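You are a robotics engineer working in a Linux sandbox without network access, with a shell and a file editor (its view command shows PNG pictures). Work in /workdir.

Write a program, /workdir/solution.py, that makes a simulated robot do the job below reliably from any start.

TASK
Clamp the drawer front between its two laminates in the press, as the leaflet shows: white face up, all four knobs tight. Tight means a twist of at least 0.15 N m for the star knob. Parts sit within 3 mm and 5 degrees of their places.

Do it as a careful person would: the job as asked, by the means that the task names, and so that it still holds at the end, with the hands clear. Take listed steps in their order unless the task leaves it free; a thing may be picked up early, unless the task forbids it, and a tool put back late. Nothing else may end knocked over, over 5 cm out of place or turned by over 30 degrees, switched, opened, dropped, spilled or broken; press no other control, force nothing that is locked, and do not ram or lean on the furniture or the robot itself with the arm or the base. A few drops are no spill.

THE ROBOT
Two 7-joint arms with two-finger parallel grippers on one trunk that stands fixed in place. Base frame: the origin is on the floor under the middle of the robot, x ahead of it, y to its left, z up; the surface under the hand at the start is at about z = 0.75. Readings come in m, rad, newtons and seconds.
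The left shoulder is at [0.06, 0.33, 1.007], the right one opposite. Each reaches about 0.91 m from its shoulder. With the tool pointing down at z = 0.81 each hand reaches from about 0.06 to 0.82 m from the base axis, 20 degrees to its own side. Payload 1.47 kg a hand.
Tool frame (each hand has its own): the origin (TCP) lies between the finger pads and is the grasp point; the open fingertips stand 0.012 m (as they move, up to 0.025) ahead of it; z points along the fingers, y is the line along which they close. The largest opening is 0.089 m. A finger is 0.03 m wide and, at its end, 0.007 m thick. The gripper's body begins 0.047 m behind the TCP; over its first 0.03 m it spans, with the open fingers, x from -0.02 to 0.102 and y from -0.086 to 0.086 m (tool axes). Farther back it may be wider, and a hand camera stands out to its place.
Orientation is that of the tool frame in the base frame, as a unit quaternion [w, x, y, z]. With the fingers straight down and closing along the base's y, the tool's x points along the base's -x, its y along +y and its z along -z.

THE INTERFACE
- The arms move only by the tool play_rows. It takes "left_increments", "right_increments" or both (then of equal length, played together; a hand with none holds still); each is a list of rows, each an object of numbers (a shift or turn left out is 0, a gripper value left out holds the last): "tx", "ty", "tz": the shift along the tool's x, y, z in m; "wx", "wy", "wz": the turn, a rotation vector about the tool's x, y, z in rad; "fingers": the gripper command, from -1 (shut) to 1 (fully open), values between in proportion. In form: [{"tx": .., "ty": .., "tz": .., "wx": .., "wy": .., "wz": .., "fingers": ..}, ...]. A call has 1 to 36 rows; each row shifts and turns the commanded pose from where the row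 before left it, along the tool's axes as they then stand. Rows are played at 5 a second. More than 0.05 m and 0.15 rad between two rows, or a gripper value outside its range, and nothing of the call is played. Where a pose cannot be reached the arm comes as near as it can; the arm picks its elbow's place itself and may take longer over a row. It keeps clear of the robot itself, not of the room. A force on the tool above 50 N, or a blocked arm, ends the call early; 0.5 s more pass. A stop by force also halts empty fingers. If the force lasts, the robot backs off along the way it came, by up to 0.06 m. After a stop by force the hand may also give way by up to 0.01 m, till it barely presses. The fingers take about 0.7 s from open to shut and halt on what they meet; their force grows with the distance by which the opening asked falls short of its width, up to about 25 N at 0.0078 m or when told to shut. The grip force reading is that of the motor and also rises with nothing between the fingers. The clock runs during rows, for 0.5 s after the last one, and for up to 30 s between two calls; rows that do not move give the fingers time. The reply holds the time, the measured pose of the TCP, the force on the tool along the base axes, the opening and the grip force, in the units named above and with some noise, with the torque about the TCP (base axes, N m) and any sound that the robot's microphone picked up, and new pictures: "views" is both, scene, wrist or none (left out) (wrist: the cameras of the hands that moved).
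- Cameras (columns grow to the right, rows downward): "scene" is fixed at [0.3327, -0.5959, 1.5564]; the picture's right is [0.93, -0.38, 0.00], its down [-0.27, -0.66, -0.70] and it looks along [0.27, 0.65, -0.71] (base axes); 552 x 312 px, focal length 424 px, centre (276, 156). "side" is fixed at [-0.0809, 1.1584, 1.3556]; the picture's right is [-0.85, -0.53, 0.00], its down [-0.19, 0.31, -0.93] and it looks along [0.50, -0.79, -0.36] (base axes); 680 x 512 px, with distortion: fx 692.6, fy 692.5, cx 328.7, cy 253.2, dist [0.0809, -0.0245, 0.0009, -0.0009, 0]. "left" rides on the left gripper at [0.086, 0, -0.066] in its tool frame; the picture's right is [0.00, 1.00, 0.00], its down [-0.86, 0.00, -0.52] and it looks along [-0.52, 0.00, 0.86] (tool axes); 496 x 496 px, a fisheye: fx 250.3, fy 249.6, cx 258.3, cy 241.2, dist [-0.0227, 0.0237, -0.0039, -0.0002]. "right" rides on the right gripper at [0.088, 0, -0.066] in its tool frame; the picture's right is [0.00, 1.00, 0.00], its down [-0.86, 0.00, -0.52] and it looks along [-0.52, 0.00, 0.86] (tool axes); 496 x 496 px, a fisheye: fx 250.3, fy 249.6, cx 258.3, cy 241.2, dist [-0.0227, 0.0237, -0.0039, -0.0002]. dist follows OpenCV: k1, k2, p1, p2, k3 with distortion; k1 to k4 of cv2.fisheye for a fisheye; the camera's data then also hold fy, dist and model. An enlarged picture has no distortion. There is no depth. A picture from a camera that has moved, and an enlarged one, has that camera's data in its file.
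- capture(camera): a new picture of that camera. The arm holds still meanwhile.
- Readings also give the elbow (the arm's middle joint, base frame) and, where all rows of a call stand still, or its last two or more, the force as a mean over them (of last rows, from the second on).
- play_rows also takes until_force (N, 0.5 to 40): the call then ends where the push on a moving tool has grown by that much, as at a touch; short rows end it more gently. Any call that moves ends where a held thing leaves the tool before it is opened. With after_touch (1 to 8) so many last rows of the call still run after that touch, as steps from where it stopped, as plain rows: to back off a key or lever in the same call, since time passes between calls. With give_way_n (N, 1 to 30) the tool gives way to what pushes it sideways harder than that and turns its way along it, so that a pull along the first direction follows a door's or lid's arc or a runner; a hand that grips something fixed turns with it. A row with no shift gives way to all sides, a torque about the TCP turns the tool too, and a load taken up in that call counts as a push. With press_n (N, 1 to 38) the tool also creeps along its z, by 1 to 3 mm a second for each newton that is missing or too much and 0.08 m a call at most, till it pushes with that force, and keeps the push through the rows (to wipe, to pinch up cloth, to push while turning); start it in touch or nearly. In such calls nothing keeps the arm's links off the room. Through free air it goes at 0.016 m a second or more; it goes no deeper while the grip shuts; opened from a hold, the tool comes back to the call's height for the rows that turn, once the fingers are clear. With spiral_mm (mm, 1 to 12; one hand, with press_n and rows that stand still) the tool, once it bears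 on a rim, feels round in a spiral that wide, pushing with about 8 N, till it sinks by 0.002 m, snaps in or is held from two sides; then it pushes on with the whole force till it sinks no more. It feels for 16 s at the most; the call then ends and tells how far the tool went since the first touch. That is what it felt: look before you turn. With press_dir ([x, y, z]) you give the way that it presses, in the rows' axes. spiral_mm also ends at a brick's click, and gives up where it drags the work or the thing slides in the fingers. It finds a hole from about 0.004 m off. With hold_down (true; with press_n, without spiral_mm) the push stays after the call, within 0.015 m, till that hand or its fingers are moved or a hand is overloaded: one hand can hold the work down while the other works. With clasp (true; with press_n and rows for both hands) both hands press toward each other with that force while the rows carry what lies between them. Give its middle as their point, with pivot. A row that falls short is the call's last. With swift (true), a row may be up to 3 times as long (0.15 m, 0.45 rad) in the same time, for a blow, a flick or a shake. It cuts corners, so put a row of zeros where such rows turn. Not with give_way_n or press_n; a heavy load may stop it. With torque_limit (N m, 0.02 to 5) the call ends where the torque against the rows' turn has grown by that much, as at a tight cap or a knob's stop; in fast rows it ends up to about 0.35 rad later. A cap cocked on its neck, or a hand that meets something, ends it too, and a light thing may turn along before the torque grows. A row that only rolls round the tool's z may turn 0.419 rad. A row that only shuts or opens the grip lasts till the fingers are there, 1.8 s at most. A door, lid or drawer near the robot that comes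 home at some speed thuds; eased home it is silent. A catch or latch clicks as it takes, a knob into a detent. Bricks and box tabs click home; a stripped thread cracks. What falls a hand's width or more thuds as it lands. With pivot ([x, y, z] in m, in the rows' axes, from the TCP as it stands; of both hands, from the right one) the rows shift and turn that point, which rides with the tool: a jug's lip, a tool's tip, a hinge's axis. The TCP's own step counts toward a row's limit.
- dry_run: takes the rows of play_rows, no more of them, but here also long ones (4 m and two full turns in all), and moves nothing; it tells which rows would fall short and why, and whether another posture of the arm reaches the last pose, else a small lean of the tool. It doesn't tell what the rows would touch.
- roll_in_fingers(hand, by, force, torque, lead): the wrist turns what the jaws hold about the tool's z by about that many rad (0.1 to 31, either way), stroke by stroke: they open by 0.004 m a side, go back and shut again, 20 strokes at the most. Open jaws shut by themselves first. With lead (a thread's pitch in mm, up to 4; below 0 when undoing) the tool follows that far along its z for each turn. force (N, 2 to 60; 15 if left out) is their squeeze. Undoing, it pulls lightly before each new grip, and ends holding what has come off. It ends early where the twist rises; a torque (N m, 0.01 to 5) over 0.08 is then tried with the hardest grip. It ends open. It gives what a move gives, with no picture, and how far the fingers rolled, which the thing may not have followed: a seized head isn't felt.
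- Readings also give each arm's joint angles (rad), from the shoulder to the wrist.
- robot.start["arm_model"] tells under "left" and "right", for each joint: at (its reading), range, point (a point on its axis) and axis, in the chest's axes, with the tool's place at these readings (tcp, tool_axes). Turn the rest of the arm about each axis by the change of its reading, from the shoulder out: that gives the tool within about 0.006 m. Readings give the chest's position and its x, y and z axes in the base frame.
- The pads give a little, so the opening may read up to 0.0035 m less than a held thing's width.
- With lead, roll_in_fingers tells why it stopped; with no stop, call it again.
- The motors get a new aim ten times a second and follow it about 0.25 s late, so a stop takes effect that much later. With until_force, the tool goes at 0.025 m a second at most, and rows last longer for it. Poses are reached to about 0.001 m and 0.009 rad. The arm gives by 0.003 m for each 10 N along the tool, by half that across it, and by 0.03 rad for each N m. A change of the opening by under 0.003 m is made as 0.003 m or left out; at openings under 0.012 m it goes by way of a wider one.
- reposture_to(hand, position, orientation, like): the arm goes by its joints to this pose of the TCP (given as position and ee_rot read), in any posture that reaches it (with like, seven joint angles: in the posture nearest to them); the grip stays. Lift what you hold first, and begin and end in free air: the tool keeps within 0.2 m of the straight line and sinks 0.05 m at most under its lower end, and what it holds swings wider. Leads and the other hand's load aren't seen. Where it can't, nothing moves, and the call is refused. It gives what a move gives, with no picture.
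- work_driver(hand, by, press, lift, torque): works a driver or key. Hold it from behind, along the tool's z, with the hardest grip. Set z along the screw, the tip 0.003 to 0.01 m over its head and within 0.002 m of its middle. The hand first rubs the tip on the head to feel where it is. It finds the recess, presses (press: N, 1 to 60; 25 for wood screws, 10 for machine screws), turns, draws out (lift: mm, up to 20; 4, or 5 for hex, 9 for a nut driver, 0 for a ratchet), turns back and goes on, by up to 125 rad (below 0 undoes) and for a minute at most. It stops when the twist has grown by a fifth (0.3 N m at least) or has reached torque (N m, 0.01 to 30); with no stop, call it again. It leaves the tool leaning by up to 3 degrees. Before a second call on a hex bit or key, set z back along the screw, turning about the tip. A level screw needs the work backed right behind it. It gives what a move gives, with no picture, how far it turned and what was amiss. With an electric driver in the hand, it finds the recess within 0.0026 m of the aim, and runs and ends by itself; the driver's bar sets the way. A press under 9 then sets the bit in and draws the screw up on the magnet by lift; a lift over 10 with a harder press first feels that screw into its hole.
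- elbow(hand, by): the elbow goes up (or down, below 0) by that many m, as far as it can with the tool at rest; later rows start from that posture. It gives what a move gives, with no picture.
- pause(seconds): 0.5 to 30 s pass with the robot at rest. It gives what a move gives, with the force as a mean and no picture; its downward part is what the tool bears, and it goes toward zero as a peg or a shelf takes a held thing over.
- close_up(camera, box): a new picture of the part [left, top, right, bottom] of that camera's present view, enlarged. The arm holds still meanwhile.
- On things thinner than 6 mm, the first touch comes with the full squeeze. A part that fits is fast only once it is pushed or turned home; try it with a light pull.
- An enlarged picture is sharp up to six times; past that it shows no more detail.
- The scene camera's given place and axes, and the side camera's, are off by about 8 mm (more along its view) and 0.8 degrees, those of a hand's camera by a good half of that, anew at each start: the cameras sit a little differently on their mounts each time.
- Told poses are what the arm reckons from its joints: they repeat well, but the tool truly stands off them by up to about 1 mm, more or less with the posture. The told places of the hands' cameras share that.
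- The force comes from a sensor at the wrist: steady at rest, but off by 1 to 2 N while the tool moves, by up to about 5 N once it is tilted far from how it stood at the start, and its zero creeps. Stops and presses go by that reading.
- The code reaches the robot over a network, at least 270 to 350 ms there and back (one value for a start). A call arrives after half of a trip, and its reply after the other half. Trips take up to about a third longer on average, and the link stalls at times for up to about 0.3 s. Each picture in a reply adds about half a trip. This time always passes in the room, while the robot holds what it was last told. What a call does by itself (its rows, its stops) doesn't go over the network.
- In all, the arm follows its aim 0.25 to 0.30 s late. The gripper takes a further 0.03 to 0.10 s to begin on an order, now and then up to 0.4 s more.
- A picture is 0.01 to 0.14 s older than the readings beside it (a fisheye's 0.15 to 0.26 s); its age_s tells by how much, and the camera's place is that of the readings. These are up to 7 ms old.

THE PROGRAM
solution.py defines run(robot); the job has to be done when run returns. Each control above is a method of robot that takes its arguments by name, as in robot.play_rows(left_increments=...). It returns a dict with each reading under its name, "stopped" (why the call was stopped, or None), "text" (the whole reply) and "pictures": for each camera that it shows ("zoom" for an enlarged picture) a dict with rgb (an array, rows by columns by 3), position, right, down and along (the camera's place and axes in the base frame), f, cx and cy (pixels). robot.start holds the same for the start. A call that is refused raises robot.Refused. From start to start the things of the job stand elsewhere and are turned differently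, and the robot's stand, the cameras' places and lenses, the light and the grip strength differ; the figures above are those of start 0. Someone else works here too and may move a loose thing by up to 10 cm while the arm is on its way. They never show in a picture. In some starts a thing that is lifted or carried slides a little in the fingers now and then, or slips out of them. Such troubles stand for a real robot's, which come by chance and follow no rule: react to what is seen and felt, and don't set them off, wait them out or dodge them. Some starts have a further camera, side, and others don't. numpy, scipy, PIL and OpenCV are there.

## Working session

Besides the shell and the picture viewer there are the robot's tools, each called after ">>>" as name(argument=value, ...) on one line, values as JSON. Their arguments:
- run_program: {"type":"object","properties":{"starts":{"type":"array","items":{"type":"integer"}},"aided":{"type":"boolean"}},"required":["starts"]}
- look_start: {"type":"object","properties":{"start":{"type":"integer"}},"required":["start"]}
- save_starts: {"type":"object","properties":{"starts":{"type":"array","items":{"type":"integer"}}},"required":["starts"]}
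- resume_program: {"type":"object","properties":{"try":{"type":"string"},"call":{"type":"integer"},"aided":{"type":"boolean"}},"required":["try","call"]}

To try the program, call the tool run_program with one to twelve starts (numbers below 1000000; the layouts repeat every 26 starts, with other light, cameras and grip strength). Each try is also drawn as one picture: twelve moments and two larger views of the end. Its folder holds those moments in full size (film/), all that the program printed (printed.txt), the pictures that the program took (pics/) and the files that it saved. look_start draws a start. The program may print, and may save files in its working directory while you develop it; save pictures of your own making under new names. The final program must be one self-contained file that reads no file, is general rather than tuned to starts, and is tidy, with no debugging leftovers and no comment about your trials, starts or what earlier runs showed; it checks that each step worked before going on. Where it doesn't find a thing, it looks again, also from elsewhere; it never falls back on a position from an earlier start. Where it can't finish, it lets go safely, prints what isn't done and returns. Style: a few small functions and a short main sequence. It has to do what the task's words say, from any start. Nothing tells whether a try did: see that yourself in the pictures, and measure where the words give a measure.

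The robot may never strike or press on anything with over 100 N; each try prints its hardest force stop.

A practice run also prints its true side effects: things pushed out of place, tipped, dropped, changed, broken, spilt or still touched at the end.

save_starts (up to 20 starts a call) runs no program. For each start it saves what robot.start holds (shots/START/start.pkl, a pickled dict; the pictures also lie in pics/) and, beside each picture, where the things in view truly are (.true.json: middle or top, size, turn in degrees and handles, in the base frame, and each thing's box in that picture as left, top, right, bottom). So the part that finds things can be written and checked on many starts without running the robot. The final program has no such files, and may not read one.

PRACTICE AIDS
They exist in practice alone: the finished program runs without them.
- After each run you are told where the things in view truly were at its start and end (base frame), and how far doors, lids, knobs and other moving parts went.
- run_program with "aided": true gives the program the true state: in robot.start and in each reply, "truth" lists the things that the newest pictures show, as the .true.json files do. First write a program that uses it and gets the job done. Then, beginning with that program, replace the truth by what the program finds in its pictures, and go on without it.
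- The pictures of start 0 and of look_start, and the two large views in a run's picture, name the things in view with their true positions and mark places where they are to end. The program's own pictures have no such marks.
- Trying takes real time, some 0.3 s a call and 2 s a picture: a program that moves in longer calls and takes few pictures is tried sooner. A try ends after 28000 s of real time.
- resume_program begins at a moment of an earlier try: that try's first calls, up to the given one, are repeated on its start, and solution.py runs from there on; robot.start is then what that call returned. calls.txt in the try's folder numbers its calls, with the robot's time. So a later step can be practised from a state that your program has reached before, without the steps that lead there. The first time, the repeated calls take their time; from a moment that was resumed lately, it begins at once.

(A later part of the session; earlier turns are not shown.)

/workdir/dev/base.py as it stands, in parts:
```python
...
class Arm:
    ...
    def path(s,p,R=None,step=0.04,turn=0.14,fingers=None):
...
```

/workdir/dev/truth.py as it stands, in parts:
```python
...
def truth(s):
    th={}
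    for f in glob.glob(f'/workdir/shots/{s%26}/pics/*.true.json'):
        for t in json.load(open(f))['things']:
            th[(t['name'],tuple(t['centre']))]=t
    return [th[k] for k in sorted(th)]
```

```bash
cd /workdir; grep -v -e "'centre': \[0.725, 0.[01]" -e "0.741, -0.228" -e "0.57, -0.231" -e "0.701, -0.17" -e "0.484, -0.178" -e '^right_' -e '^left_' -e ^chest runs/009_start0/printed.txt | sed -e "s/stopped in row.*/STOP/" -e "s/'size.*'yaw'/yaw/" -e 's/rot \[[^]]*\]//' | awk '/^right go.*0.9075/{next} {print}' | cut -c1-400
```

```text
REP [0.5008 0.349  0.9799] [-0.04  -0.099 -0.003  2.114 -0.002  1.131 -1.614] 111.7 {}
REP [ 0.55   -0.1997  0.9799] [ 0.464  0.119 -0.216  1.864  0.033  1.162 -1.337] 114.2 {}
right go [ 0.63  -0.114  0.92 ] err [ 0.1  0.1 -0.3]  q7 0.234 F [0.4 0.2 0. ] w 0.0448  {}
right go [ 0.63  -0.114  0.86 ] err [-0.3 -0.6 -0.6]  q7 0.227 F [0.1 0.2 0.2] w 0.0448  {}
[ 0.518  0.579 -0.197  1.566  0.126  1.007  0.227]
right go [ 0.63  -0.114  0.797] err [ 0.1  0.  -0.7]  q7 0.216 F [-0.1  0.   0.2] w 0.0448  {}
right grip 0.0 0.022 25.0 [ 0.6301 -0.1139  0.7965] [-0.1  0.1  0.1] {}
right go [ 0.63  -0.114  0.92 ] err [-0.2 -0.3 -0.1]  q7 0.23 F [ 0.1  0.  -0.3] w 0.022  {}
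right go [0.595 0.07  0.92 ] err [-0.5 -0.1 -0.2]  q7 0.588 F [-0.1  0.1 -0.2] w 0.022  {}
right go [0.595 0.07  0.911] err [-0.2  0.1 -0.5]  q7 0.586 F [ 0.   0.1 -0.2] w 0.022  {}
   truth {'name': 'clamping bar', 'centre': [0.594, 0.071, 0.891], yaw: -180.0, 'tilt': 0, 'foot_top_z': [0.882, 0.9]}
[ 0.731  0.777 -0.154  1.086  0.113  1.288  0.586]
pause [-0.2  0.1 -0.4]
pause [-0.2  0.1 -0.4]
pause [-0.2  0.1 -0.4]
right go [0.5953 0.07   0.911 ] err [-0.5  0.1 -0.4]  q7 0.586 F [0. 0. 0.] w 0.022  {}
right go [0.5956 0.07   0.911 ] err [ 0.2 -0.6 -0.7]  q7 0.586 F [ 0.1  0.1 -0.1] w 0.022  {}
right go [0.5956 0.0703 0.911 ] err [ 0.2 -0.9 -0.7]  q7 0.586 F [ 0.   0.2 -0.1] w 0.022  {}
right go [0.595 0.07  0.911] err [ 0.1  0.1 -0.5]  q7 0.586 F [ 0.   0.3 -0.1] w 0.022  {}
right go [0.595 0.07  0.863] err [ 0.4 -0.1  1.2]  q7 0.583 F [-0.4 -0.4  2.1] w 0.022  {}
right grip 0.034 0.034 0.1 [0.5955 0.0698 0.8629] [0.1 0.3 0.1] {}
right go [0.595 0.07  0.93 ] err [-0.5 -0.5  0.1]  q7 0.592 F [-0.2 -0.1  0.1] w 0.034  {}
   truth {'name': 'clamping bar', 'centre': [0.594, 0.071, 0.845], yaw: -180.0, 'tilt': 0, 'foot_top_z': [0.836, 0.854]}
right go [ 0.605 -0.169  0.92 ] err [ 0.2 -0.3  0.3]  q7 -1.29 F [-0.1  0.   0.1] w 0.04  {}
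right go [ 0.605 -0.169  0.84 ] err [ 0.3 -0.7  0.2]  q7 -1.29 F [0.  0.2 0.2] w 0.04  {}
[ 0.29   0.466 -0.005  1.796  0.005  0.88  -1.29 ]
right go [ 0.605  -0.169   0.7945] err [-0.2 -0.1  0.8]  q7 -1.286 F [0.  0.1 0.2] w 0.04  {}
right grip 0.0 0.0212 25.0 [ 0.6047 -0.1691  0.7951] [0. 0. 0.] {}
right go [ 0.605 -0.169  0.92 ] err [ 0.2 -1.   1. ]  q7 -1.285 F [ 0.1  0.1 -0.3] w 0.0212  {}
right go [0.547 0.07  0.92 ] err [ 0.  -0.4  0.2]  q7 -0.853 F [ 0.1  0.1 -0.2] w 0.0212  {}
right go [0.547  0.07   0.9085] err [ 0.  -0.7  0.3]  q7 -0.853 F [ 0.  -0.1 -0.2] w 0.0212  {}
   truth {'name': 'steel spacer', 'centre': [0.546, 0.069, 0.887], yaw: -76.0, 'tilt': 0, 'foot_top_z': [0.882, 0.892]}
[ 0.62   0.599  0.094  1.381 -0.056  1.162 -0.853]
right go [0.548  0.07   0.8985] err [ 0.2 -0.8  0.4]  q7 -0.853 F [-0.1 -0.1 -0.3] w 0.0204  {}
OFFSET [0.001, 0] bottom 0.8724000000000001 [-0.1 -0.1 -0.3]
right go [0.549  0.07   0.8985] err [-0.2  0.   5.9]  q7 -0.853 F [-0.6  0.   0. ] w 0.0204 STOP
OFFSET [0.002, 0] bottom 0.8779 [-0.6  0.   0. ]
right go [0.546  0.07   0.8985] err [ 0.6 -0.5  0.4]  q7 -0.848 F [2.6 0.4 0.4] w 0.0204  {}
OFFSET [-0.001, 0] bottom 0.8724000000000001 [2.6 0.4 0.4]
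right go [0.545  0.07   0.8985] err [ 0.7 -0.3  6.6]  q7 -0.848 F [ 0.1 -0.2  0.4] w 0.0204 STOP
OFFSET [-0.002, 0] bottom 0.8786 [ 0.1 -0.2  0.4]
right go [0.547  0.071  0.8985] err [-0.2 -0.5 -0.1]  q7 -0.848 F [ 0.   0.  -0.2] w 0.0204  {}
OFFSET [0, 0.001] bottom 0.8719 [ 0.   0.  -0.2]
right go [0.547  0.072  0.8985] err [ 0.2 -1.   5.7]  q7 -0.848 F [ 0.  -0.1 -0.2] w 0.0204 STOP
OFFSET [0, 0.002] bottom 0.8777 [ 0.  -0.1 -0.2]
right go [0.547  0.069  0.8985] err [-0.1  0.3  1.3]  q7 -0.85 F [1.5 2.  1. ] w 0.0204  {}
OFFSET [0, -0.001] bottom 0.8733000000000001 [1.5 2.  1. ]
right go [0.547  0.068  0.8985] err [ 0.4 -0.7  6.5]  q7 -0.852 F [-0.3  0.   0.5] w 0.0204 STOP
OFFSET [0, -0.002] bottom 0.8785000000000001 [-0.3  0.   0.5]
right go [0.55   0.07   0.8985] err [ 0.3 -0.7  6.4]  q7 -0.852 F [ 0.1 -0.2  0.3] w 0.0204 STOP
OFFSET [0.003, 0] bottom 0.8784000000000001 [ 0.1 -0.2  0.3]
t: 210.9
right joints allow a turn about the tool's z of: [4.189, -2.443]
the right tool went since the first touch: [-0.0037, 0.0011, -0.026]
STOP
right grip 0.034 0.0335 0.1 [0.547  0.0709 0.8779] [-0.2 -0.1  0.6] {}
right go [0.547 0.07  0.93 ] err [ 0.1  0.2 -0.2]  q7 -0.84 F [0.1 0.  0.2] w 0.0335  {}
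   truth {'name': 'steel spacer', 'centre': [0.547, 0.071, 0.859], yaw: -68.0, 'tilt': 0, 'foot_top_z': [0.854, 0.864]}
right go [0.42 0.   0.9 ] err [ 0.   0.2 -1. ]  q7 -0.801 F [ 0.1 -0.1  0. ] w 0.0335  {}
[ 0.592  0.134  0.157  2.089 -0.033  0.911 -0.801]
right go [0.42 0.   0.79] err [-0.2 -0.4 -0.8]  q7 -0.757 F [ 0.1 -0.2  0.2] w 0.0335  {}
[ 0.597  0.337  0.148  2.178 -0.094  0.621 -0.757]
right go [0.42 0.   0.9 ] err [ 0.3 -0.2 -0.8]  q7 -0.799 F [ 0.  -0.1  0.1] w 0.0335  {}
[ 0.571  0.134  0.178  2.089 -0.037  0.911 -0.799]
right go [ 0.7 -0.2  0.9] err [ 0.7  0.  -1.4]  q7 -1.375 F [ 0.1 -0.1  0.1] w 0.0335  {}
[ 0.213  0.696 -0.019  1.251  0.014  1.183 -1.375]
right go [ 0.4 -0.4  1. ] err [ 1.3  0.1 -1.8]  q7 -1.702 F [ 0.1 -0.1  0. ] w 0.0335  {}
[-0.003 -0.449 -0.175  2.377 -0.075  1.197 -1.702]
right go [ 0.6 -0.2  0.9] err [ 1.2  0.8 -1.9]  q7 -1.321 F [ 0.  -0.1  0. ] w 0.0335  {}
[ 0.204  0.346  0.037  1.801 -0.016  0.986 -1.321]
elbow [ 0.204  0.344  0.037  1.801 -0.016  0.986 -1.321] [ 0.6011 -0.1994  0.8982] {'right hand out of reach, approached as far as the arm can': 'row 1'}
right go [ 0.4 -0.4  1. ] err [ 1.3 -0.7 -2.3]  q7 -1.695 F [0.1 0.  0.2] w 0.0335  {}
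left go [0.695 0.22  0.92 ] err [-0.2 -0.7 -0.6]  q7 -2.395 F [ 0.5 -0.4  0.7] w 0.0492  {}
left go [0.725 0.22  0.85 ] err [-0.3 -1.  -0.9]  q7 -2.396 F [ 0.3 -0.3  0.6] w 0.0492  {}
[ 0.07   0.848  0.157  1.141 -0.124  1.162 -2.396]
left go [0.725  0.22   0.8004] err [0.  0.2 7.8]  q7 -2.393 F [ 0.8 -0.3  1.3] w 0.0492 STOP
left grip 0.0 0.038 25.1 [0.7248 0.2204 0.8087] [3.5 0.9 1.7] {}
left go [0.725 0.22  0.85 ] err [-0.5 -1.2 -0.9]  q7 -2.393 F [ 0.6 -0.6  0.3] w 0.038  {}
left go [0.695 0.22  0.92 ] err [-0.3 -0.6 -0.5]  q7 -2.386 F [ 0.4 -0.4  0.3] w 0.038  {}
left go [0.547 0.07  0.92 ] err [-1.4 -0.6  0. ]  q7 -1.049 F [ 0.5 -0.6  0.3] w 0.0376  {}
left go [0.547  0.07   0.9144] err [-0.2 -0.6 -0.7]  q7 -1.049 F [1.8 0.2 0.1] w 0.0376  {}
   truth {'name': 'star knob', 'centre': [0.546, 0.07, 0.885], yaw: -36.0, 'tilt': 1, 'foot_top_z': [0.873, 0.896]}
left go [0.547  0.07   0.8964] err [ 0.1 -0.3 14.5]  q7 -1.049 F [ 3.6 -1.5  0.4] w 0.0376 STOP
left go [0.5471 0.0697 0.8964] err [ 0.1 -0.1 14.5]  q7 -1.049 F [ 1.4 -0.2  1.5] w 0.0376 STOP
left go [0.5472 0.0696 0.8964] err [ 0.   0.  14.5]  q7 -1.049 F [ 0.7 -0.5  1.2] w 0.0376 STOP
left grip 0.05 0.0496 0.1 [0.5464 0.0699 0.9108] [ 0.3 -0.4  0.4] {}
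left go [0.547 0.07  0.93 ] err [-1.3  0.3 -0.3]  q7 -1.051 F [ 0.5 -0.7  0.4] w 0.0496  {}
   truth {'name': 'star knob', 'centre': [0.546, 0.07, 0.881], yaw: -37.0, 'tilt': 0, 'foot_top_z': [0.87, 0.892]}
left go [0.547  0.07   0.9034] err [-0.9  0.1 -0.4]  q7 -1.047 F [ 0.5 -0.6  0.6] w 0.0496  {}
None | ['t: 322.9', 'fingers rolled: 17.453', 'strokes: 7'] [0.5477 0.0696 0.9009] 0.0564 [ 0.5 -0.4  0.4] 140.8266053199768
   truth {'name': 'star knob', 'centre': [0.546, 0.07, 0.878], yaw: 41.0, 'tilt': 0, 'foot_top_z': [0.867, 0.889]}
None | ['t: 384.5', 'fingers rolled: 16.232', 'strokes: 6'] [0.5474 0.0698 0.8974] 0.056 [ 0.2 -0.5 -0.2] 141.22616910934448
   truth {'name': 'star knob', 'centre': [0.546, 0.07, 0.875], yaw: -175.0, 'tilt': 0, 'foot_top_z': [0.864, 0.886]}
the twist at the wrist rose to the torque asked for | ['t: 441.6', 'fingers rolled: 9.495', 'strokes: 6', 'stopped: the twist at the wrist rose to the torque asked for'] [0.5472 0.0702 0.8963] 0.0552 [ 0.1 -0.5 -0.3] 142.26356101036072
   truth {'name': 'star knob', 'centre': [0.547, 0.07, 0.873], yaw: -35.0, 'tilt': 0, 'foot_top_z': [0.862, 0.884]}
```

```bash
cd /workdir; ls; ls dev runs; cat dev/base.py; cat dev/ba.py; cat dev/g2.py; cat dev/truth.py; cat dev/mont.py; cat dev/geo.py
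```

```text
dev
pics
runs
shots
solution.py
start0
v
dev:
ba.py
base.py
e1.py
g2.py
geo.py
lay.py
mont.py
tr.py
truth.py

runs:
003_start0
004_start0
005_start13
005_start17
005_start21
005_start6
005_start8
006_start0
007_start0
008_start0
009_start0
import numpy as np, cv2, pickle
from scipy.spatial.transform import Rotation as Rot
np.set_printoptions(precision=4,suppress=True,linewidth=200)
DOWN=np.diag([-1.,1,-1])
def orient(yaw=0,tilt=0,az=0):
    """yaw about vertical; then lean the fingers by tilt toward azimuth az (deg)"""
    a=np.radians(az); ax=np.array([np.sin(a),-np.cos(a),0])
    return Rot.from_rotvec(ax*np.radians(tilt)).as_matrix()@Rot.from_euler('z',yaw,degrees=True).as_matrix()@DOWN
def tip(w): return np.interp(w,[0,.022,.036,.055,.07,.089],[.0245,.025,.0243,.022,.0186,.012])
LOG=[]
class Arm:
    def __init__(s,robot,side):
        s.r=robot; s.side=side; s.upd(robot.start); s.cp,s.cR=s.p,s.R
    def upd(s,r):
        s.last=r
        s.p=np.array(r[s.side+'_position']); q=r[s.side+'_ee_rot']; s.R=Rot.from_quat([*q[1:],q[0]]).as_matrix()
        s.w=r[s.side+'_width']; s.f=np.array(r[s.side+'_force']); s.q=np.array(r[s.side+'_joint angles'])
        return r
    def sync(s): s.cp,s.cR=s.p,s.R
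    def rows(s,rows,**k):
        return s.upd(s.r.play_rows(**{s.side+'_increments':rows},**k))
    def path(s,p,R=None,step=0.04,turn=0.14,fingers=None):
        R=s.cR if R is None else R
        d=np.array(p)-s.cp; w=Rot.from_matrix(s.cR.T@R).as_rotvec()
        n=int(max(1,np.ceil(np.linalg.norm(d)/step),np.ceil(np.linalg.norm(w)/turn)))
        rows=[]
        for i in range(n):
            Ri=s.cR@Rot.from_rotvec(w*i/n).as_matrix()
            row=dict(zip(('tx','ty','tz','wx','wy','wz'),map(float,[*(Ri.T@d/n),*(w/n)])))
            if fingers is not None: row['fingers']=fingers
            rows.append(row)
        return rows
    def go(s,p,R=None,step=0.04,turn=0.14,fingers=None,rest=2,**k):
        R=s.cR if R is None else R
        r=s.rows(s.path(p,R,step,turn,fingers)+[{'tx':0.}]*(0 if k else rest),**k)
        s.cp,s.cR=np.array(p,float),R
        if r['stopped']: s.cp=s.p
        print(s.side,'go',np.round(p,4),'err',np.round((s.p-p)*1000,1),'rot',np.round(Rot.from_matrix(R.T@s.R).as_rotvec(),3),'q7',s.q[6],'F',s.f,'w',s.w,(r['stopped'] or '')[:70],s.extra())
        return r
    def extra(s):
        return {k:v for k,v in s.last.items() if not any(k.endswith(e) for e in ('position','ee_rot','force','torque','width','angles','elbow','axes',"tool's z of")) and k not in('t','text','pictures','truth','stopped')}
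    def grip(s,w,**k):
        r=s.rows([{'fingers':float(np.clip(w/0.089*2-1,-1,1))}],**k)
        print(s.side,'grip',w,s.w,r[s.side+'_grasp_force'],s.p,s.f,s.extra())
        return r
    def zoom(s,box):
        s.z=s.r.close_up(camera=s.side,box=box); return s.z['pictures']['zoom']
    def cap(s):
        s.z=s.r.capture(camera=s.side); return s.z['pictures'][s.side]
def shot(A,c,half,tag=''):
    R=A.R; pos=A.p+R@[0.086,0,-0.066]; right=R[:,1]; down=R@[-0.856,0,-0.517]; along=R@[-0.517,0,0.856]
    v=np.array(c)-pos; x=np.array([v@right,v@down,v@along]); th=np.arctan2(np.hypot(*x[:2]),x[2]); u=x[:2]/np.hypot(*x[:2])*th*250+[258,241]
    z=A.zoom([max(0,u[0]-half),max(0,u[1]-half),min(496,u[0]+half),min(496,u[1]+half)])
    LOG.append(dict(pic=z,p=A.p,R=A.R,q=A.q,w=A.w,side=A.side,tag=tag,truth=A.z.get('truth')))
    pickle.dump(LOG,open('log.pkl','wb'))
    for t in A.z.get('truth',[]):
        if tag and tag in t['name']: print('   truth',t)
import sys; sys.path.insert(0,'dev')
from geo import *
from mont import mont
names=['px','py','yaw','sx','sy','r','rt','zt','bx','by','zb','bedx','zbed','gx','gy','zg']
x0=np.array([0.595,0.115,0,0.048,0.045,0.004,0.003,0.878,0.066,0.1,0.786,0.028,0.796,0.036,0.094,0.826])
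def seg(a,b,n):
    a,b=np.array(a,float),np.array(b,float); t=(np.arange(n)+.5)/n
    return a+t[:,None]*(b-a), np.tile((b-a)/np.linalg.norm(b-a),(n,1))
def model(x,P):
    px,py,yaw,sx,sy,r,rt,zt,bx,by,zb,bedx,zbed,gx,gy,zg=x
    Rz=Rot.from_euler('z',yaw).as_matrix(); o=np.array([px,py,0]); Pl=Rz.T@(P-o); S=[]
    for a in (-1,1):
        for b in (-1,1):
            c=np.array([a*sx,b*sy,0]); v=(Pl-c)[:2]; d=np.linalg.norm(v); n=np.array([-v[1],v[0],0])/d
            k=r/d; 
            for s in (-1,1):
                e=c+r*(s*n*np.sqrt(1-k*k)+k*np.r_[v/d,0]); S.append(seg(e+[0,0,0.80],e+[0,0,0.872],12))
            t=np.arange(12)/12*2*np.pi
            S.append((c+np.c_[rt*np.cos(t),rt*np.sin(t),0*t+zt],np.c_[-np.sin(t),np.cos(t),0*t]))
        S.append(seg([a*bx,-by,zb],[a*bx,by,zb],24)); S.append(seg([-bx,a*by,zb],[bx,a*by,zb],12))
        S.append(seg([a*bedx,-.06,zbed],[a*bedx,.06,zbed],24))
        S.append(seg([-gx,a*gy,zg],[gx,a*gy,zg],12))
        for b in (-1,1): S.append(seg([b*gx,a*(gy-.02),zg],[b*gx,a*gy,zg],5))
    return np.vstack([s[0] for s in S])@Rz.T+o, np.vstack([s[1] for s in S])@Rz.T
def search(pic,X,T,m,reach):
    u=proj(pic,X,m); t=proj(pic,X+T*1e-4,m)-u; t/=np.linalg.norm(t,axis=1)[:,None]; n=np.c_[-t[:,1],t[:,0]]
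    img=cv2.GaussianBlur(np.sqrt(pic['rgb'].astype(np.float32)),(0,0),0.7)
    s=np.arange(-reach-1,reach+1.01,0.5)
    prof=0
    for k in (-2,-1,0,1,2):
        q=u[:,None]+s[None,:,None]*n[:,None]+k*t[:,None]
        prof=prof+cv2.remap(img,q[...,0].astype(np.float32),q[...,1].astype(np.float32),cv2.INTER_LINEAR,borderMode=cv2.BORDER_REPLICATE)/5
    g=np.linalg.norm(prof[:,2:]-prof[:,:-2],axis=2); s=s[1:-1]
    w=g*np.exp(-0.5*(s/reach)**2); i=np.clip(w.argmax(1),1,len(s)-2); j=np.arange(len(i))
    a,b,c=g[j,i-1],g[j,i],g[j,i+1]; off=s[i]+0.5*np.clip(0.5*(a-c)/np.minimum(a-2*b+c,-1e-6),-1,1)
    ok=(b>0.25)&(b>=a)&(b>=c)&(u>5).all(1)&(u<490).all(1)
    return u+off[:,None]*n,n,ok
V=list(range(14))
m=np.zeros(6); x=x0.copy(); dv=np.zeros((len(V),6))
free=[]
for it,(reach,nf) in enumerate([(.006,0),(.005,0),(.004,0),(.003,1),(.003,1),(.002,1),(.002,2),(.0012,2),(.001,2),(.0008,2)]):
    obs=[]
    for k,i in enumerate(V):
        pic=LOG[i]['pic']; X,T=model(x,cam(pic,m+dv[k])[0]); obs.append(search(pic,X,T,m+dv[k],max(2,reach*pic['f']/0.17)))
    def res(p):
        xx=p[:16]; mm=p[16:22]; d=p[22:].reshape(-1,6) if nf==2 else dv; R=[]
        for k,i in enumerate(V):
            pic=LOG[i]['pic']; X,T=model(xx,cam(pic,mm+d[k])[0]); q,n,ok=obs[k]
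            e=((proj(pic,X,mm+d[k])-q)*n).sum(1)[ok]*370/pic['f']; sc=max(.3,reach*500); R.append(e/np.sqrt(1+(e/sc)**2)/0.5)
        sig=np.array([1,1,1]+[1e-6 if nf==0 else .003]*13); sig[[7,8,9]]=1e-6 if nf==0 else [1e-6,1e-3,1e-3]; 
        return np.concatenate(R+[(xx-x0)/sig,mm/[.005,.005,.005,.01,.01,.01],(d/[3e-4,3e-4,3e-4,1e-3,1e-3,1e-3]).ravel()])
    p=np.r_[x,m,dv.ravel()] if nf==2 else np.r_[x,m]
    r=least_squares(res,p,x_scale=1e-3,max_nfev=6); x=r.x[:16]; m=r.x[16:22]
    if nf==2: dv=r.x[22:].reshape(-1,6)
    print(it,r.cost,m)
print(dict(zip(names,x.round(5).tolist()))); print(dv*1000)
ims=[]
for k,i in enumerate(V):
    pic=LOG[i]['pic']; im=cv2.resize(pic['rgb'][...,::-1],None,fx=2,fy=2,interpolation=cv2.INTER_CUBIC); X,T=model(x,cam(pic,m+dv[k])[0])
    for u in proj(pic,X,m+dv[k]): cv2.circle(im,tuple(np.round((u*2+.5)*4).astype(int).clip(-9999,9999)),5,(0,0,255),-1,cv2.LINE_AA,2)
    ims.append(im)
mont([ims[i] for i in (1,8,10,11)],'v/m1.png',2,0.8)
import sys; sys.path.insert(0,'dev')
from geo import *
from mont import mont
import json
m=np.array([-0.0021,0.0037,0.0092,0.0048,0.0031,-0.0033])
def fish(pic,X,m):
    P,M=cam(pic,m); x=(X-P)@M
    if pic.get('model')!='fisheye': return x[...,:2]/x[...,2:]*pic['f']+[pic['cx'],pic['cy']]
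    r=np.linalg.norm(x[...,:2],axis=-1); t=np.arctan2(r,x[...,2]); k=pic['dist']; d=t*(1+k[0]*t**2+k[1]*t**4+k[2]*t**6+k[3]*t**8)
    return x[...,:2]*(d/r)[...,None]*[pic['f'],pic['fy']]+[pic['cx'],pic['cy']]
def ortho(pic,x0,x1,y0,y1,z,s,m=m,grid=0.05):
    X,Y=np.meshgrid(np.arange(x0,x1,s),np.arange(y0,y1,s),indexing='ij'); u=fish(pic,np.stack([X,Y,0*X+z],-1),m).astype(np.float32)
    im=cv2.remap(pic['rgb'][...,::-1].copy(),u[...,0],u[...,1],cv2.INTER_CUBIC)
    for g in np.arange(np.ceil(x0/grid)*grid,x1,grid): i=int(round((g-x0)/s)); im[i:i+1,::4]=(0,0,255); cv2.putText(im,'%.3f'%g,(0,i),0,.35,(0,255,255))
    for g in np.arange(np.ceil(y0/grid)*grid,y1,grid): i=int(round((g-y0)/s)); im[::4,i:i+1]=(0,0,255); cv2.putText(im,'%.3f'%g,(i,24),0,.35,(0,255,255))
    return im
def load(f):
    p=json.load(open(f[:-3]+'json')); p={k:(np.array(v) if isinstance(v,list) else v) for k,v in p.items()}; p['rgb']=cv2.imread(f)[...,::-1]; return p
if __name__=='__main__':
    a=ortho(load('runs/004_start0/pics/002_left.png'),0.40,1.0,-0.35,0.6,0.768,0.0008)
    b=ortho(LOG[14]['pic'],0.70,0.75,0.195,0.245,0.79,0.0001,grid=0.01)
    L7=pickle.load(open('runs/007_start0/log.pkl','rb'))
    c=ortho(L7[10]['pic'],0.50,0.72,0.30,0.52,0.778,0.00044,grid=0.02)
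    cv2.imwrite('v/m1.png',a); mont([b,c],'v/m2.png',2)
import json,glob
def truth(s):
    th={}
    for f in glob.glob(f'/workdir/shots/{s%26}/pics/*.true.json'):
        for t in json.load(open(f))['things']:
            th[(t['name'],tuple(t['centre']))]=t
    return [th[k] for k in sorted(th)]
import sys, cv2, numpy as np
def mont(files, out, cols=3, scale=1.0, labels=None):
    ims=[cv2.imread(f) if isinstance(f,str) else f for f in files]
    ims=[cv2.resize(i,None,fx=scale,fy=scale,interpolation=cv2.INTER_AREA if scale<1 else cv2.INTER_CUBIC) for i in ims]
    h=max(i.shape[0] for i in ims); w=max(i.shape[1] for i in ims)
    rows=(len(ims)+cols-1)//cols
    M=np.zeros((rows*h,cols*w,3),np.uint8)
    for k,i in enumerate(ims):
        r,c=divmod(k,cols); M[r*h:r*h+i.shape[0],c*w:c*w+i.shape[1]]=i
        t=labels[k] if labels else (files[k][-22:] if isinstance(files[k],str) else str(k))
        cv2.putText(M,t,(c*w+3,r*h+14),0,0.45,(0,255,255),1)
    cv2.imwrite(out,M)
if __name__=='__main__':
    mont(sys.argv[4:],sys.argv[1],int(sys.argv[2]),float(sys.argv[3]))
import pickle, numpy as np, cv2, sys
from scipy.spatial.transform import Rotation as Rot
from scipy.optimize import least_squares
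from scipy.ndimage import map_coordinates
np.set_printoptions(precision=4,suppress=True,linewidth=200)
LOG=pickle.load(open('runs/006_start0/log.pkl','rb'))
def cam(pic,m=np.zeros(6)):
    M=np.array([pic['right'],pic['down'],pic['along']]).T
    M=Rot.from_matrix(M).as_matrix()
    return pic['position']+M@m[:3], M@Rot.from_rotvec(m[3:]).as_matrix()
def proj(pic,X,m=np.zeros(6)):
    P,M=cam(pic,m); x=(X-P)@M
    return x[...,:2]/x[...,2:]*pic['f']+[pic['cx'],pic['cy']]
def hit(pic,u,z,m=np.zeros(6)):
    P,M=cam(pic,m); d=M@[(u[0]-pic['cx'])/pic['f'],(u[1]-pic['cy'])/pic['f'],1]; return P+d*(z-P[2])/d[2]
if __name__=='__main__':
    for l in LOG: print(l['R'].T@(l['pic']['position']-l['p']), l['R'].T@l['pic']['along'], l['pic']['f'],l['pic']['cx'],l['pic']['cy'])
    for i,us in ((7,[(128,298),(380,299),(170,415),(333,418)]),(10,[(82,136),(427,135),(144,437),(357,435)])):
        for u in us: print(i,hit(LOG[i]['pic'],u,0.878))
    for u in [(52,143),(453,145)]: print('base',hit(LOG[7]['pic'],u,0.786))
    for u in [(110,68),(398,69),(190,458-0)]: print('base',hit(LOG[10]['pic'],u,0.786))
    for u in [(193,104),(312,104),(212,446),(287,446)]: print('bed',hit(LOG[10]['pic'],u,0.796))
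    for u in [(199,474),(299,473),(157,10),(352,10)]: print('guide',hit(LOG[10]['pic'],u,0.82),hit(LOG[10]['pic'],u,0.825))
```

View /workdir/start0/pics/000_scene.png

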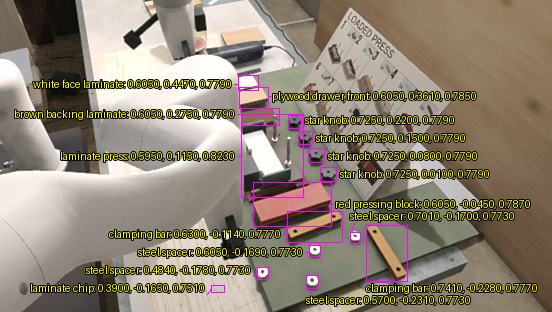

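```bash
cd /workdir; ls runs/004_start0/pics runs/005_start8/pics runs/009_start0/pics | head -80; cat dev/e1.py; cat dev/lay.py | head -40
```

```text
runs/004_start0/pics:
000_left.json
000_left.png
000_right.json
000_right.png
000_scene.json
000_scene.png
000_side.json
000_side.png
002_left.json
002_left.png
003_zoom.json
003_zoom.png
005_left.json
005_left.png
007_zoom.json
007_zoom.png
009_left.json
009_left.png
010_zoom.json
010_zoom.png
014_left.json
014_left.png
015_zoom.json
015_zoom.png
018_right.json
018_right.png
019_zoom.json
019_zoom.png
021_right.json
021_right.png
022_zoom.json
022_zoom.png
025_right.json
025_right.png
027_right.json
027_right.png
029_right.json
029_right.png
032_right.json
032_right.png
034_right.json
034_right.png

runs/005_start8/pics:
000_left.json
000_left.png
000_right.json
000_right.png
000_scene.json
000_scene.png
000_side.json
000_side.png
002_right.json
002_right.png
003_zoom.json
003_zoom.png
005_right.json
005_right.png
006_zoom.json
006_zoom.png

runs/009_start0/pics:
096_zoom.json
096_zoom.png
109_zoom.json
109_zoom.png
118_zoom.json
118_zoom.png
153_zoom.json
153_zoom.png
173_zoom.json
173_zoom.png
179_zoom.json
179_zoom.png
183_zoom.json
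183_zoom.png
186_zoom.json
186_zoom.png
189_zoom.json
import time
def rep(A,p,yaw,like):
    R=orient(yaw); q=Rot.from_matrix(R).as_quat()
    r=A.upd(A.r.reposture_to(hand=A.side,position=list(map(float,p)),orientation=[q[3],*q[:3]],like=like)); A.cp,A.cR=np.array(p,float),R
    print('REP',A.p,A.q,r['t'],A.extra())
def run(robot):
    L=Arm(robot,'left'); Rr=Arm(robot,'right')
    P=np.array([0.595,0.115])
    rep(L,[0.5,0.35,0.98],90,[0,0.2,0,1.8,0,1.1,-1.5])
    rep(Rr,[0.55,-0.2,0.98],-90,[0.2,0.2,0,1.8,0,1.1,-1.5])
    A=Rr
    c=np.array([0.63,-0.114]); zg=0.768+.004+tip(.022)
    A.go([*c,0.92],orient(183.1),fingers=0); A.go([*c,0.86]); print(A.q)
    A.go([*c,zg],step=0.01,until_force=8); A.grip(0.0)
    A.go([*c,0.92]); c=P+[0,-.045]; A.go([*c,0.92],orient(180)); A.go([*c,0.882+.004+tip(.022)]); shot(A,[*c,0.89],130,'bar');print(A.q)
    for i in range(3):
        A.upd(robot.pause(seconds=0.5)); print('pause',(A.p-A.cp)*1000)
    for d in ([.0003,0,0],[.0003,0,0],[0,.0003,0],[-.0006,-.0003,0]):
        A.go(A.cp+d)
    A.go([*c,0.836+.004+tip(.022)-.002],step=0.003,until_force=5);A.grip(0.034); A.go([*c,0.93]); shot(A,[*c,0.85],130,'bar')
    c=np.array([0.605,-0.169]); zg=0.768+.0015+tip(.022)
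    A.go([*c,0.92],orient(-90),fingers=-0.1); A.go([*c,0.84]); print(A.q)
    A.go([*c,zg],step=0.01,until_force=8); A.grip(0.0)
    A.go([*c,0.92]); c=P+[-.048,-.045]; A.go([*c,0.92],orient(-90)); A.go([*c,0.882+.0015+tip(.022)]); shot(A,[*c,0.885],50,'spacer'); print(A.q)
    for d in ([.001,0],[.002,0],[-.001,0],[-.002,0],[0,.001],[0,.002],[0,-.001],[0,-.002],[.003,0]):
        A.go([*c+d,0.881+.0015+tip(.022)]); 
        A.go([*c+d,0.872+.0015+tip(.022)],step=0.002,until_force=4); print('OFFSET',d,'bottom',A.p[2]-.0015-tip(.022), A.f); A.cp=np.array([*c+d,A.p[2]])
        if d!=[.003,0]: A.go([*c+d,0.881+.0015+tip(.022)])
    r=A.rows([{'tx':0}]*5,press_n=8,spiral_mm=4); print(r['text']); A.sync()
    A.grip(0.034); A.go([*c,0.93]); shot(A,[*c,0.86],60,'spacer')
    A.go([0.42,0.0,0.9]);print(A.q); A.go([0.42,0.0,0.79]);print(A.q);A.go([0.42,0.0,0.9]);print(A.q); A.go([0.7,-0.2,0.9]);print(A.q);A.go([0.4,-0.4,1.0]);print(A.q);A.go([0.6,-0.2,0.9]);print(A.q)
    A.upd(robot.elbow(hand='right',by=0.1));print('elbow',A.q,A.p,A.extra())
    A.go([0.4,-0.4,1.0])
    A=L
    c=np.array([0.725,0.22]); zg=0.768+.008+tip(.035)
    A.go([*c-[.03,0],0.92],orient(30),fingers=0.1); A.go([*c,0.85]); print(A.q)
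    A.go([*c,zg],step=0.01,until_force=8); A.grip(0.0)
    A.go([*c,0.85]); A.go([*c-[.03,0],0.92]);c=P+[-.048,-.045]; A.go([*c,0.92],orient(90)); A.go([*c,0.882+.008+tip(.035)]); shot(A,[*c,0.885],60,'knob')
    for i in range(3):
        A.go([*A.cp[:2],0.864+.008+tip(.035)],step=0.002,until_force=4)
    A.grip(0.05); A.go([*c,0.93]); shot(A,[*c,0.885],60,'knob')
    A.go([*c,0.871+.008+tip(.035)])
    for i in range(3):
        t=time.time()
        r=A.upd(robot.roll_in_fingers(hand='left',by=31,force=15,torque=0.25,lead=1.25)); print(r['stopped'],'|',[l for l in r['text'].split('\n') if not l.startswith(('right_','left_','chest'))],A.p,A.w,A.f,time.time()-t); A.sync()
        shot(A,[*c,0.885],60,'knob')
import sys; sys.path.insert(0,'dev')
from truth import truth
import numpy as np, cv2
M=np.full((900,1100,3),255,np.uint8)
def px(x,y): return int(100+(y+0.5)*1000),int((x-0.35)*1600)
for s in range(26):
    T=truth(s); py=[t for t in T if t['name']=='red pressing block'][0]['centre'][1]+0.16
    for t in T:
        if t['tilt'] or t['centre'][2]<0.765 and t['name']=='steel spacer': print(s,t['name'],t['centre'],'rel y %.3f'%(t['centre'][1]-py),t['size'],t['tilt'],t['foot_top_z'],t['yaw'])
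    S=[t for t in T if t['name']=='steel spacer']; B=[t for t in T if t['name']=='clamping bar']
    d=[]
    for a in S:
        m=min(np.hypot(*(np.array(a['centre'])-b['centre'])[:2]) for b in S if b is not a)-0.022
        for b in B:
            v=(np.array(a['centre'])-b['centre'])[:2]; c,sn=np.cos(np.radians(b['yaw'])),np.sin(np.radians(b['yaw']))
            u=np.array([c*v[0]+sn*v[1],-sn*v[0]+c*v[1]]); e=np.maximum(np.abs(u)-[0.063,0.011],0)
            m=min(m,np.hypot(*e)-0.011)
        d.append(round(m*1000))
    print('   start',s,'py',round(py,3),'gaps',d)
```

```bash
cd /workdir; python3 - <<'E'
import sys; sys.path.insert(0,'dev')
from truth import truth
for s in range(26):
    T=truth(s); py=[t for t in T if 'press' in t['name'] and 'laminate' in t['name']][0]['centre'][1]
    out=[]
    for t in T:
        if t['name'] in('steel spacer','clamping bar','star knob'):
            c=t['centre']; 
            if t['name']=='star knob' and abs(c[0]-.725)<.002: continue
            out.append('%s(%.3f,%.3f,%.3f%s)'%(t['name'].split()[1][:2],c[0],c[1]-py,c[2],','+str(t.get('turn',t.get('yaw_deg',''))) if t['name']!='steel spacer' else ''))
    print(s,py,' '.join(out))
print(T[0])
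E
```

```text
0 0.115 ba(0.630,-0.229,0.777,) ba(0.741,-0.343,0.777,) sp(0.484,-0.293,0.773) sp(0.570,-0.346,0.773) sp(0.605,-0.284,0.773) sp(0.701,-0.285,0.773)
1 0.065 ba(0.605,-0.286,0.777,) ba(0.692,-0.230,0.777,) sp(0.479,-0.287,0.773) sp(0.640,-0.331,0.773) sp(0.679,-0.401,0.755) sp(0.800,-0.262,0.773)
2 0.115 ba(0.605,-0.286,0.777,) ba(0.605,-0.232,0.777,) kn(0.709,-0.029,0.779,) sp(0.528,-0.386,0.755) sp(0.620,-0.332,0.773) sp(0.712,-0.284,0.773) sp(0.792,-0.311,0.773)
3 0.115 ba(0.605,-0.232,0.777,) ba(0.703,-0.296,0.777,) sp(0.486,-0.316,0.773) sp(0.595,-0.275,0.773) sp(0.674,-0.366,0.773) sp(0.755,-0.345,0.773)
4 0.065 ba(0.605,-0.232,0.777,) ba(0.754,-0.297,0.777,) sp(0.535,-0.295,0.773) sp(0.577,-0.275,0.773) sp(0.603,-0.331,0.773) sp(0.628,-0.404,0.755)
5 0.115 ba(0.605,-0.232,0.777,) ba(0.770,-0.318,0.777,) kn(0.705,-0.037,0.779,) sp(0.456,-0.302,0.755) sp(0.580,-0.296,0.773) sp(0.611,-0.342,0.773) sp(0.683,-0.313,0.773)
6 0.115 ba(0.605,-0.286,0.777,) ba(0.605,-0.232,0.777,) kn(0.714,-0.092,0.779,) sp(0.540,-0.385,0.755) sp(0.680,-0.345,0.773) sp(0.739,-0.388,0.760) sp(0.788,-0.340,0.773)
7 0.115 ba(0.605,-0.286,0.777,) ba(0.605,-0.232,0.777,) sp(0.442,-0.273,0.755) sp(0.602,-0.345,0.773) sp(0.724,-0.367,0.773) sp(0.791,-0.307,0.773)
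8 0.115 ba(0.605,-0.286,0.777,) ba(0.605,-0.232,0.777,) sp(0.572,-0.391,0.760) sp(0.654,-0.389,0.760) sp(0.715,-0.332,0.773) sp(0.715,-0.271,0.773)
9 0.115 ba(0.605,-0.286,0.777,) ba(0.605,-0.232,0.777,) sp(0.510,-0.302,0.773) sp(0.638,-0.323,0.773) sp(0.705,-0.335,0.773) sp(0.720,-0.293,0.773)
10 0.215 ba(0.605,-0.286,0.777,) ba(0.605,-0.232,0.777,) sp(0.464,-0.331,0.755) sp(0.568,-0.369,0.773) sp(0.626,-0.367,0.773) sp(0.733,-0.272,0.773)
11 0.215 ba(0.605,-0.232,0.777,) ba(0.734,-0.343,0.777,) kn(0.710,-0.031,0.779,) sp(0.556,-0.393,0.755) sp(0.664,-0.342,0.773) sp(0.742,-0.247,0.773) sp(0.778,-0.302,0.773)
12 0.215 ba(0.605,-0.232,0.777,) ba(0.661,-0.303,0.777,) sp(0.516,-0.295,0.773) sp(0.621,-0.405,0.755) sp(0.752,-0.283,0.773) sp(0.797,-0.293,0.773)
13 0.115 ba(0.605,-0.286,0.777,) ba(0.605,-0.232,0.777,) sp(0.434,-0.382,0.755) sp(0.676,-0.401,0.755) sp(0.736,-0.360,0.773) sp(0.749,-0.293,0.773)
14 0.015 ba(0.605,-0.232,0.777,) ba(0.641,-0.330,0.777,) sp(0.507,-0.404,0.755) sp(0.727,-0.282,0.773) sp(0.744,-0.323,0.773) sp(0.795,-0.289,0.773)
15 0.115 ba(0.605,-0.286,0.777,) ba(0.605,-0.232,0.777,) sp(0.447,-0.305,0.755) sp(0.580,-0.345,0.773) sp(0.711,-0.286,0.773) sp(0.747,-0.328,0.773)
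16 0.115 ba(0.605,-0.232,0.777,) ba(0.700,-0.284,0.777,) sp(0.560,-0.400,0.755) sp(0.574,-0.290,0.773) sp(0.738,-0.368,0.773) sp(0.779,-0.370,0.773)
17 0.015 ba(0.605,-0.286,0.777,) ba(0.674,-0.223,0.777,) sp(0.460,-0.293,0.760) sp(0.623,-0.357,0.773) sp(0.712,-0.269,0.773) sp(0.768,-0.245,0.773)
18 0.165 ba(0.605,-0.232,0.777,) ba(0.753,-0.289,0.777,) sp(0.478,-0.393,0.755) sp(0.589,-0.312,0.773) sp(0.603,-0.271,0.773) sp(0.674,-0.275,0.773)
19 0.115 ba(0.605,-0.232,0.777,) ba(0.631,-0.290,0.777,) sp(0.446,-0.299,0.755) sp(0.728,-0.239,0.773) sp(0.775,-0.352,0.773) sp(0.784,-0.263,0.773)
20 0.115 ba(0.605,-0.232,0.777,) ba(0.782,-0.342,0.777,) sp(0.486,-0.364,0.773) sp(0.604,-0.310,0.773) sp(0.656,-0.328,0.773) sp(0.710,-0.246,0.773)
21 0.165 ba(0.605,-0.232,0.777,) ba(0.738,-0.259,0.777,) kn(0.705,-0.092,0.779,) sp(0.458,-0.361,0.755) sp(0.599,-0.310,0.773) sp(0.656,-0.386,0.760) sp(0.673,-0.368,0.773)Traceback (most recent call last):
  File "<stdin>", line 4, in <module>
IndexError: list index out of range
```

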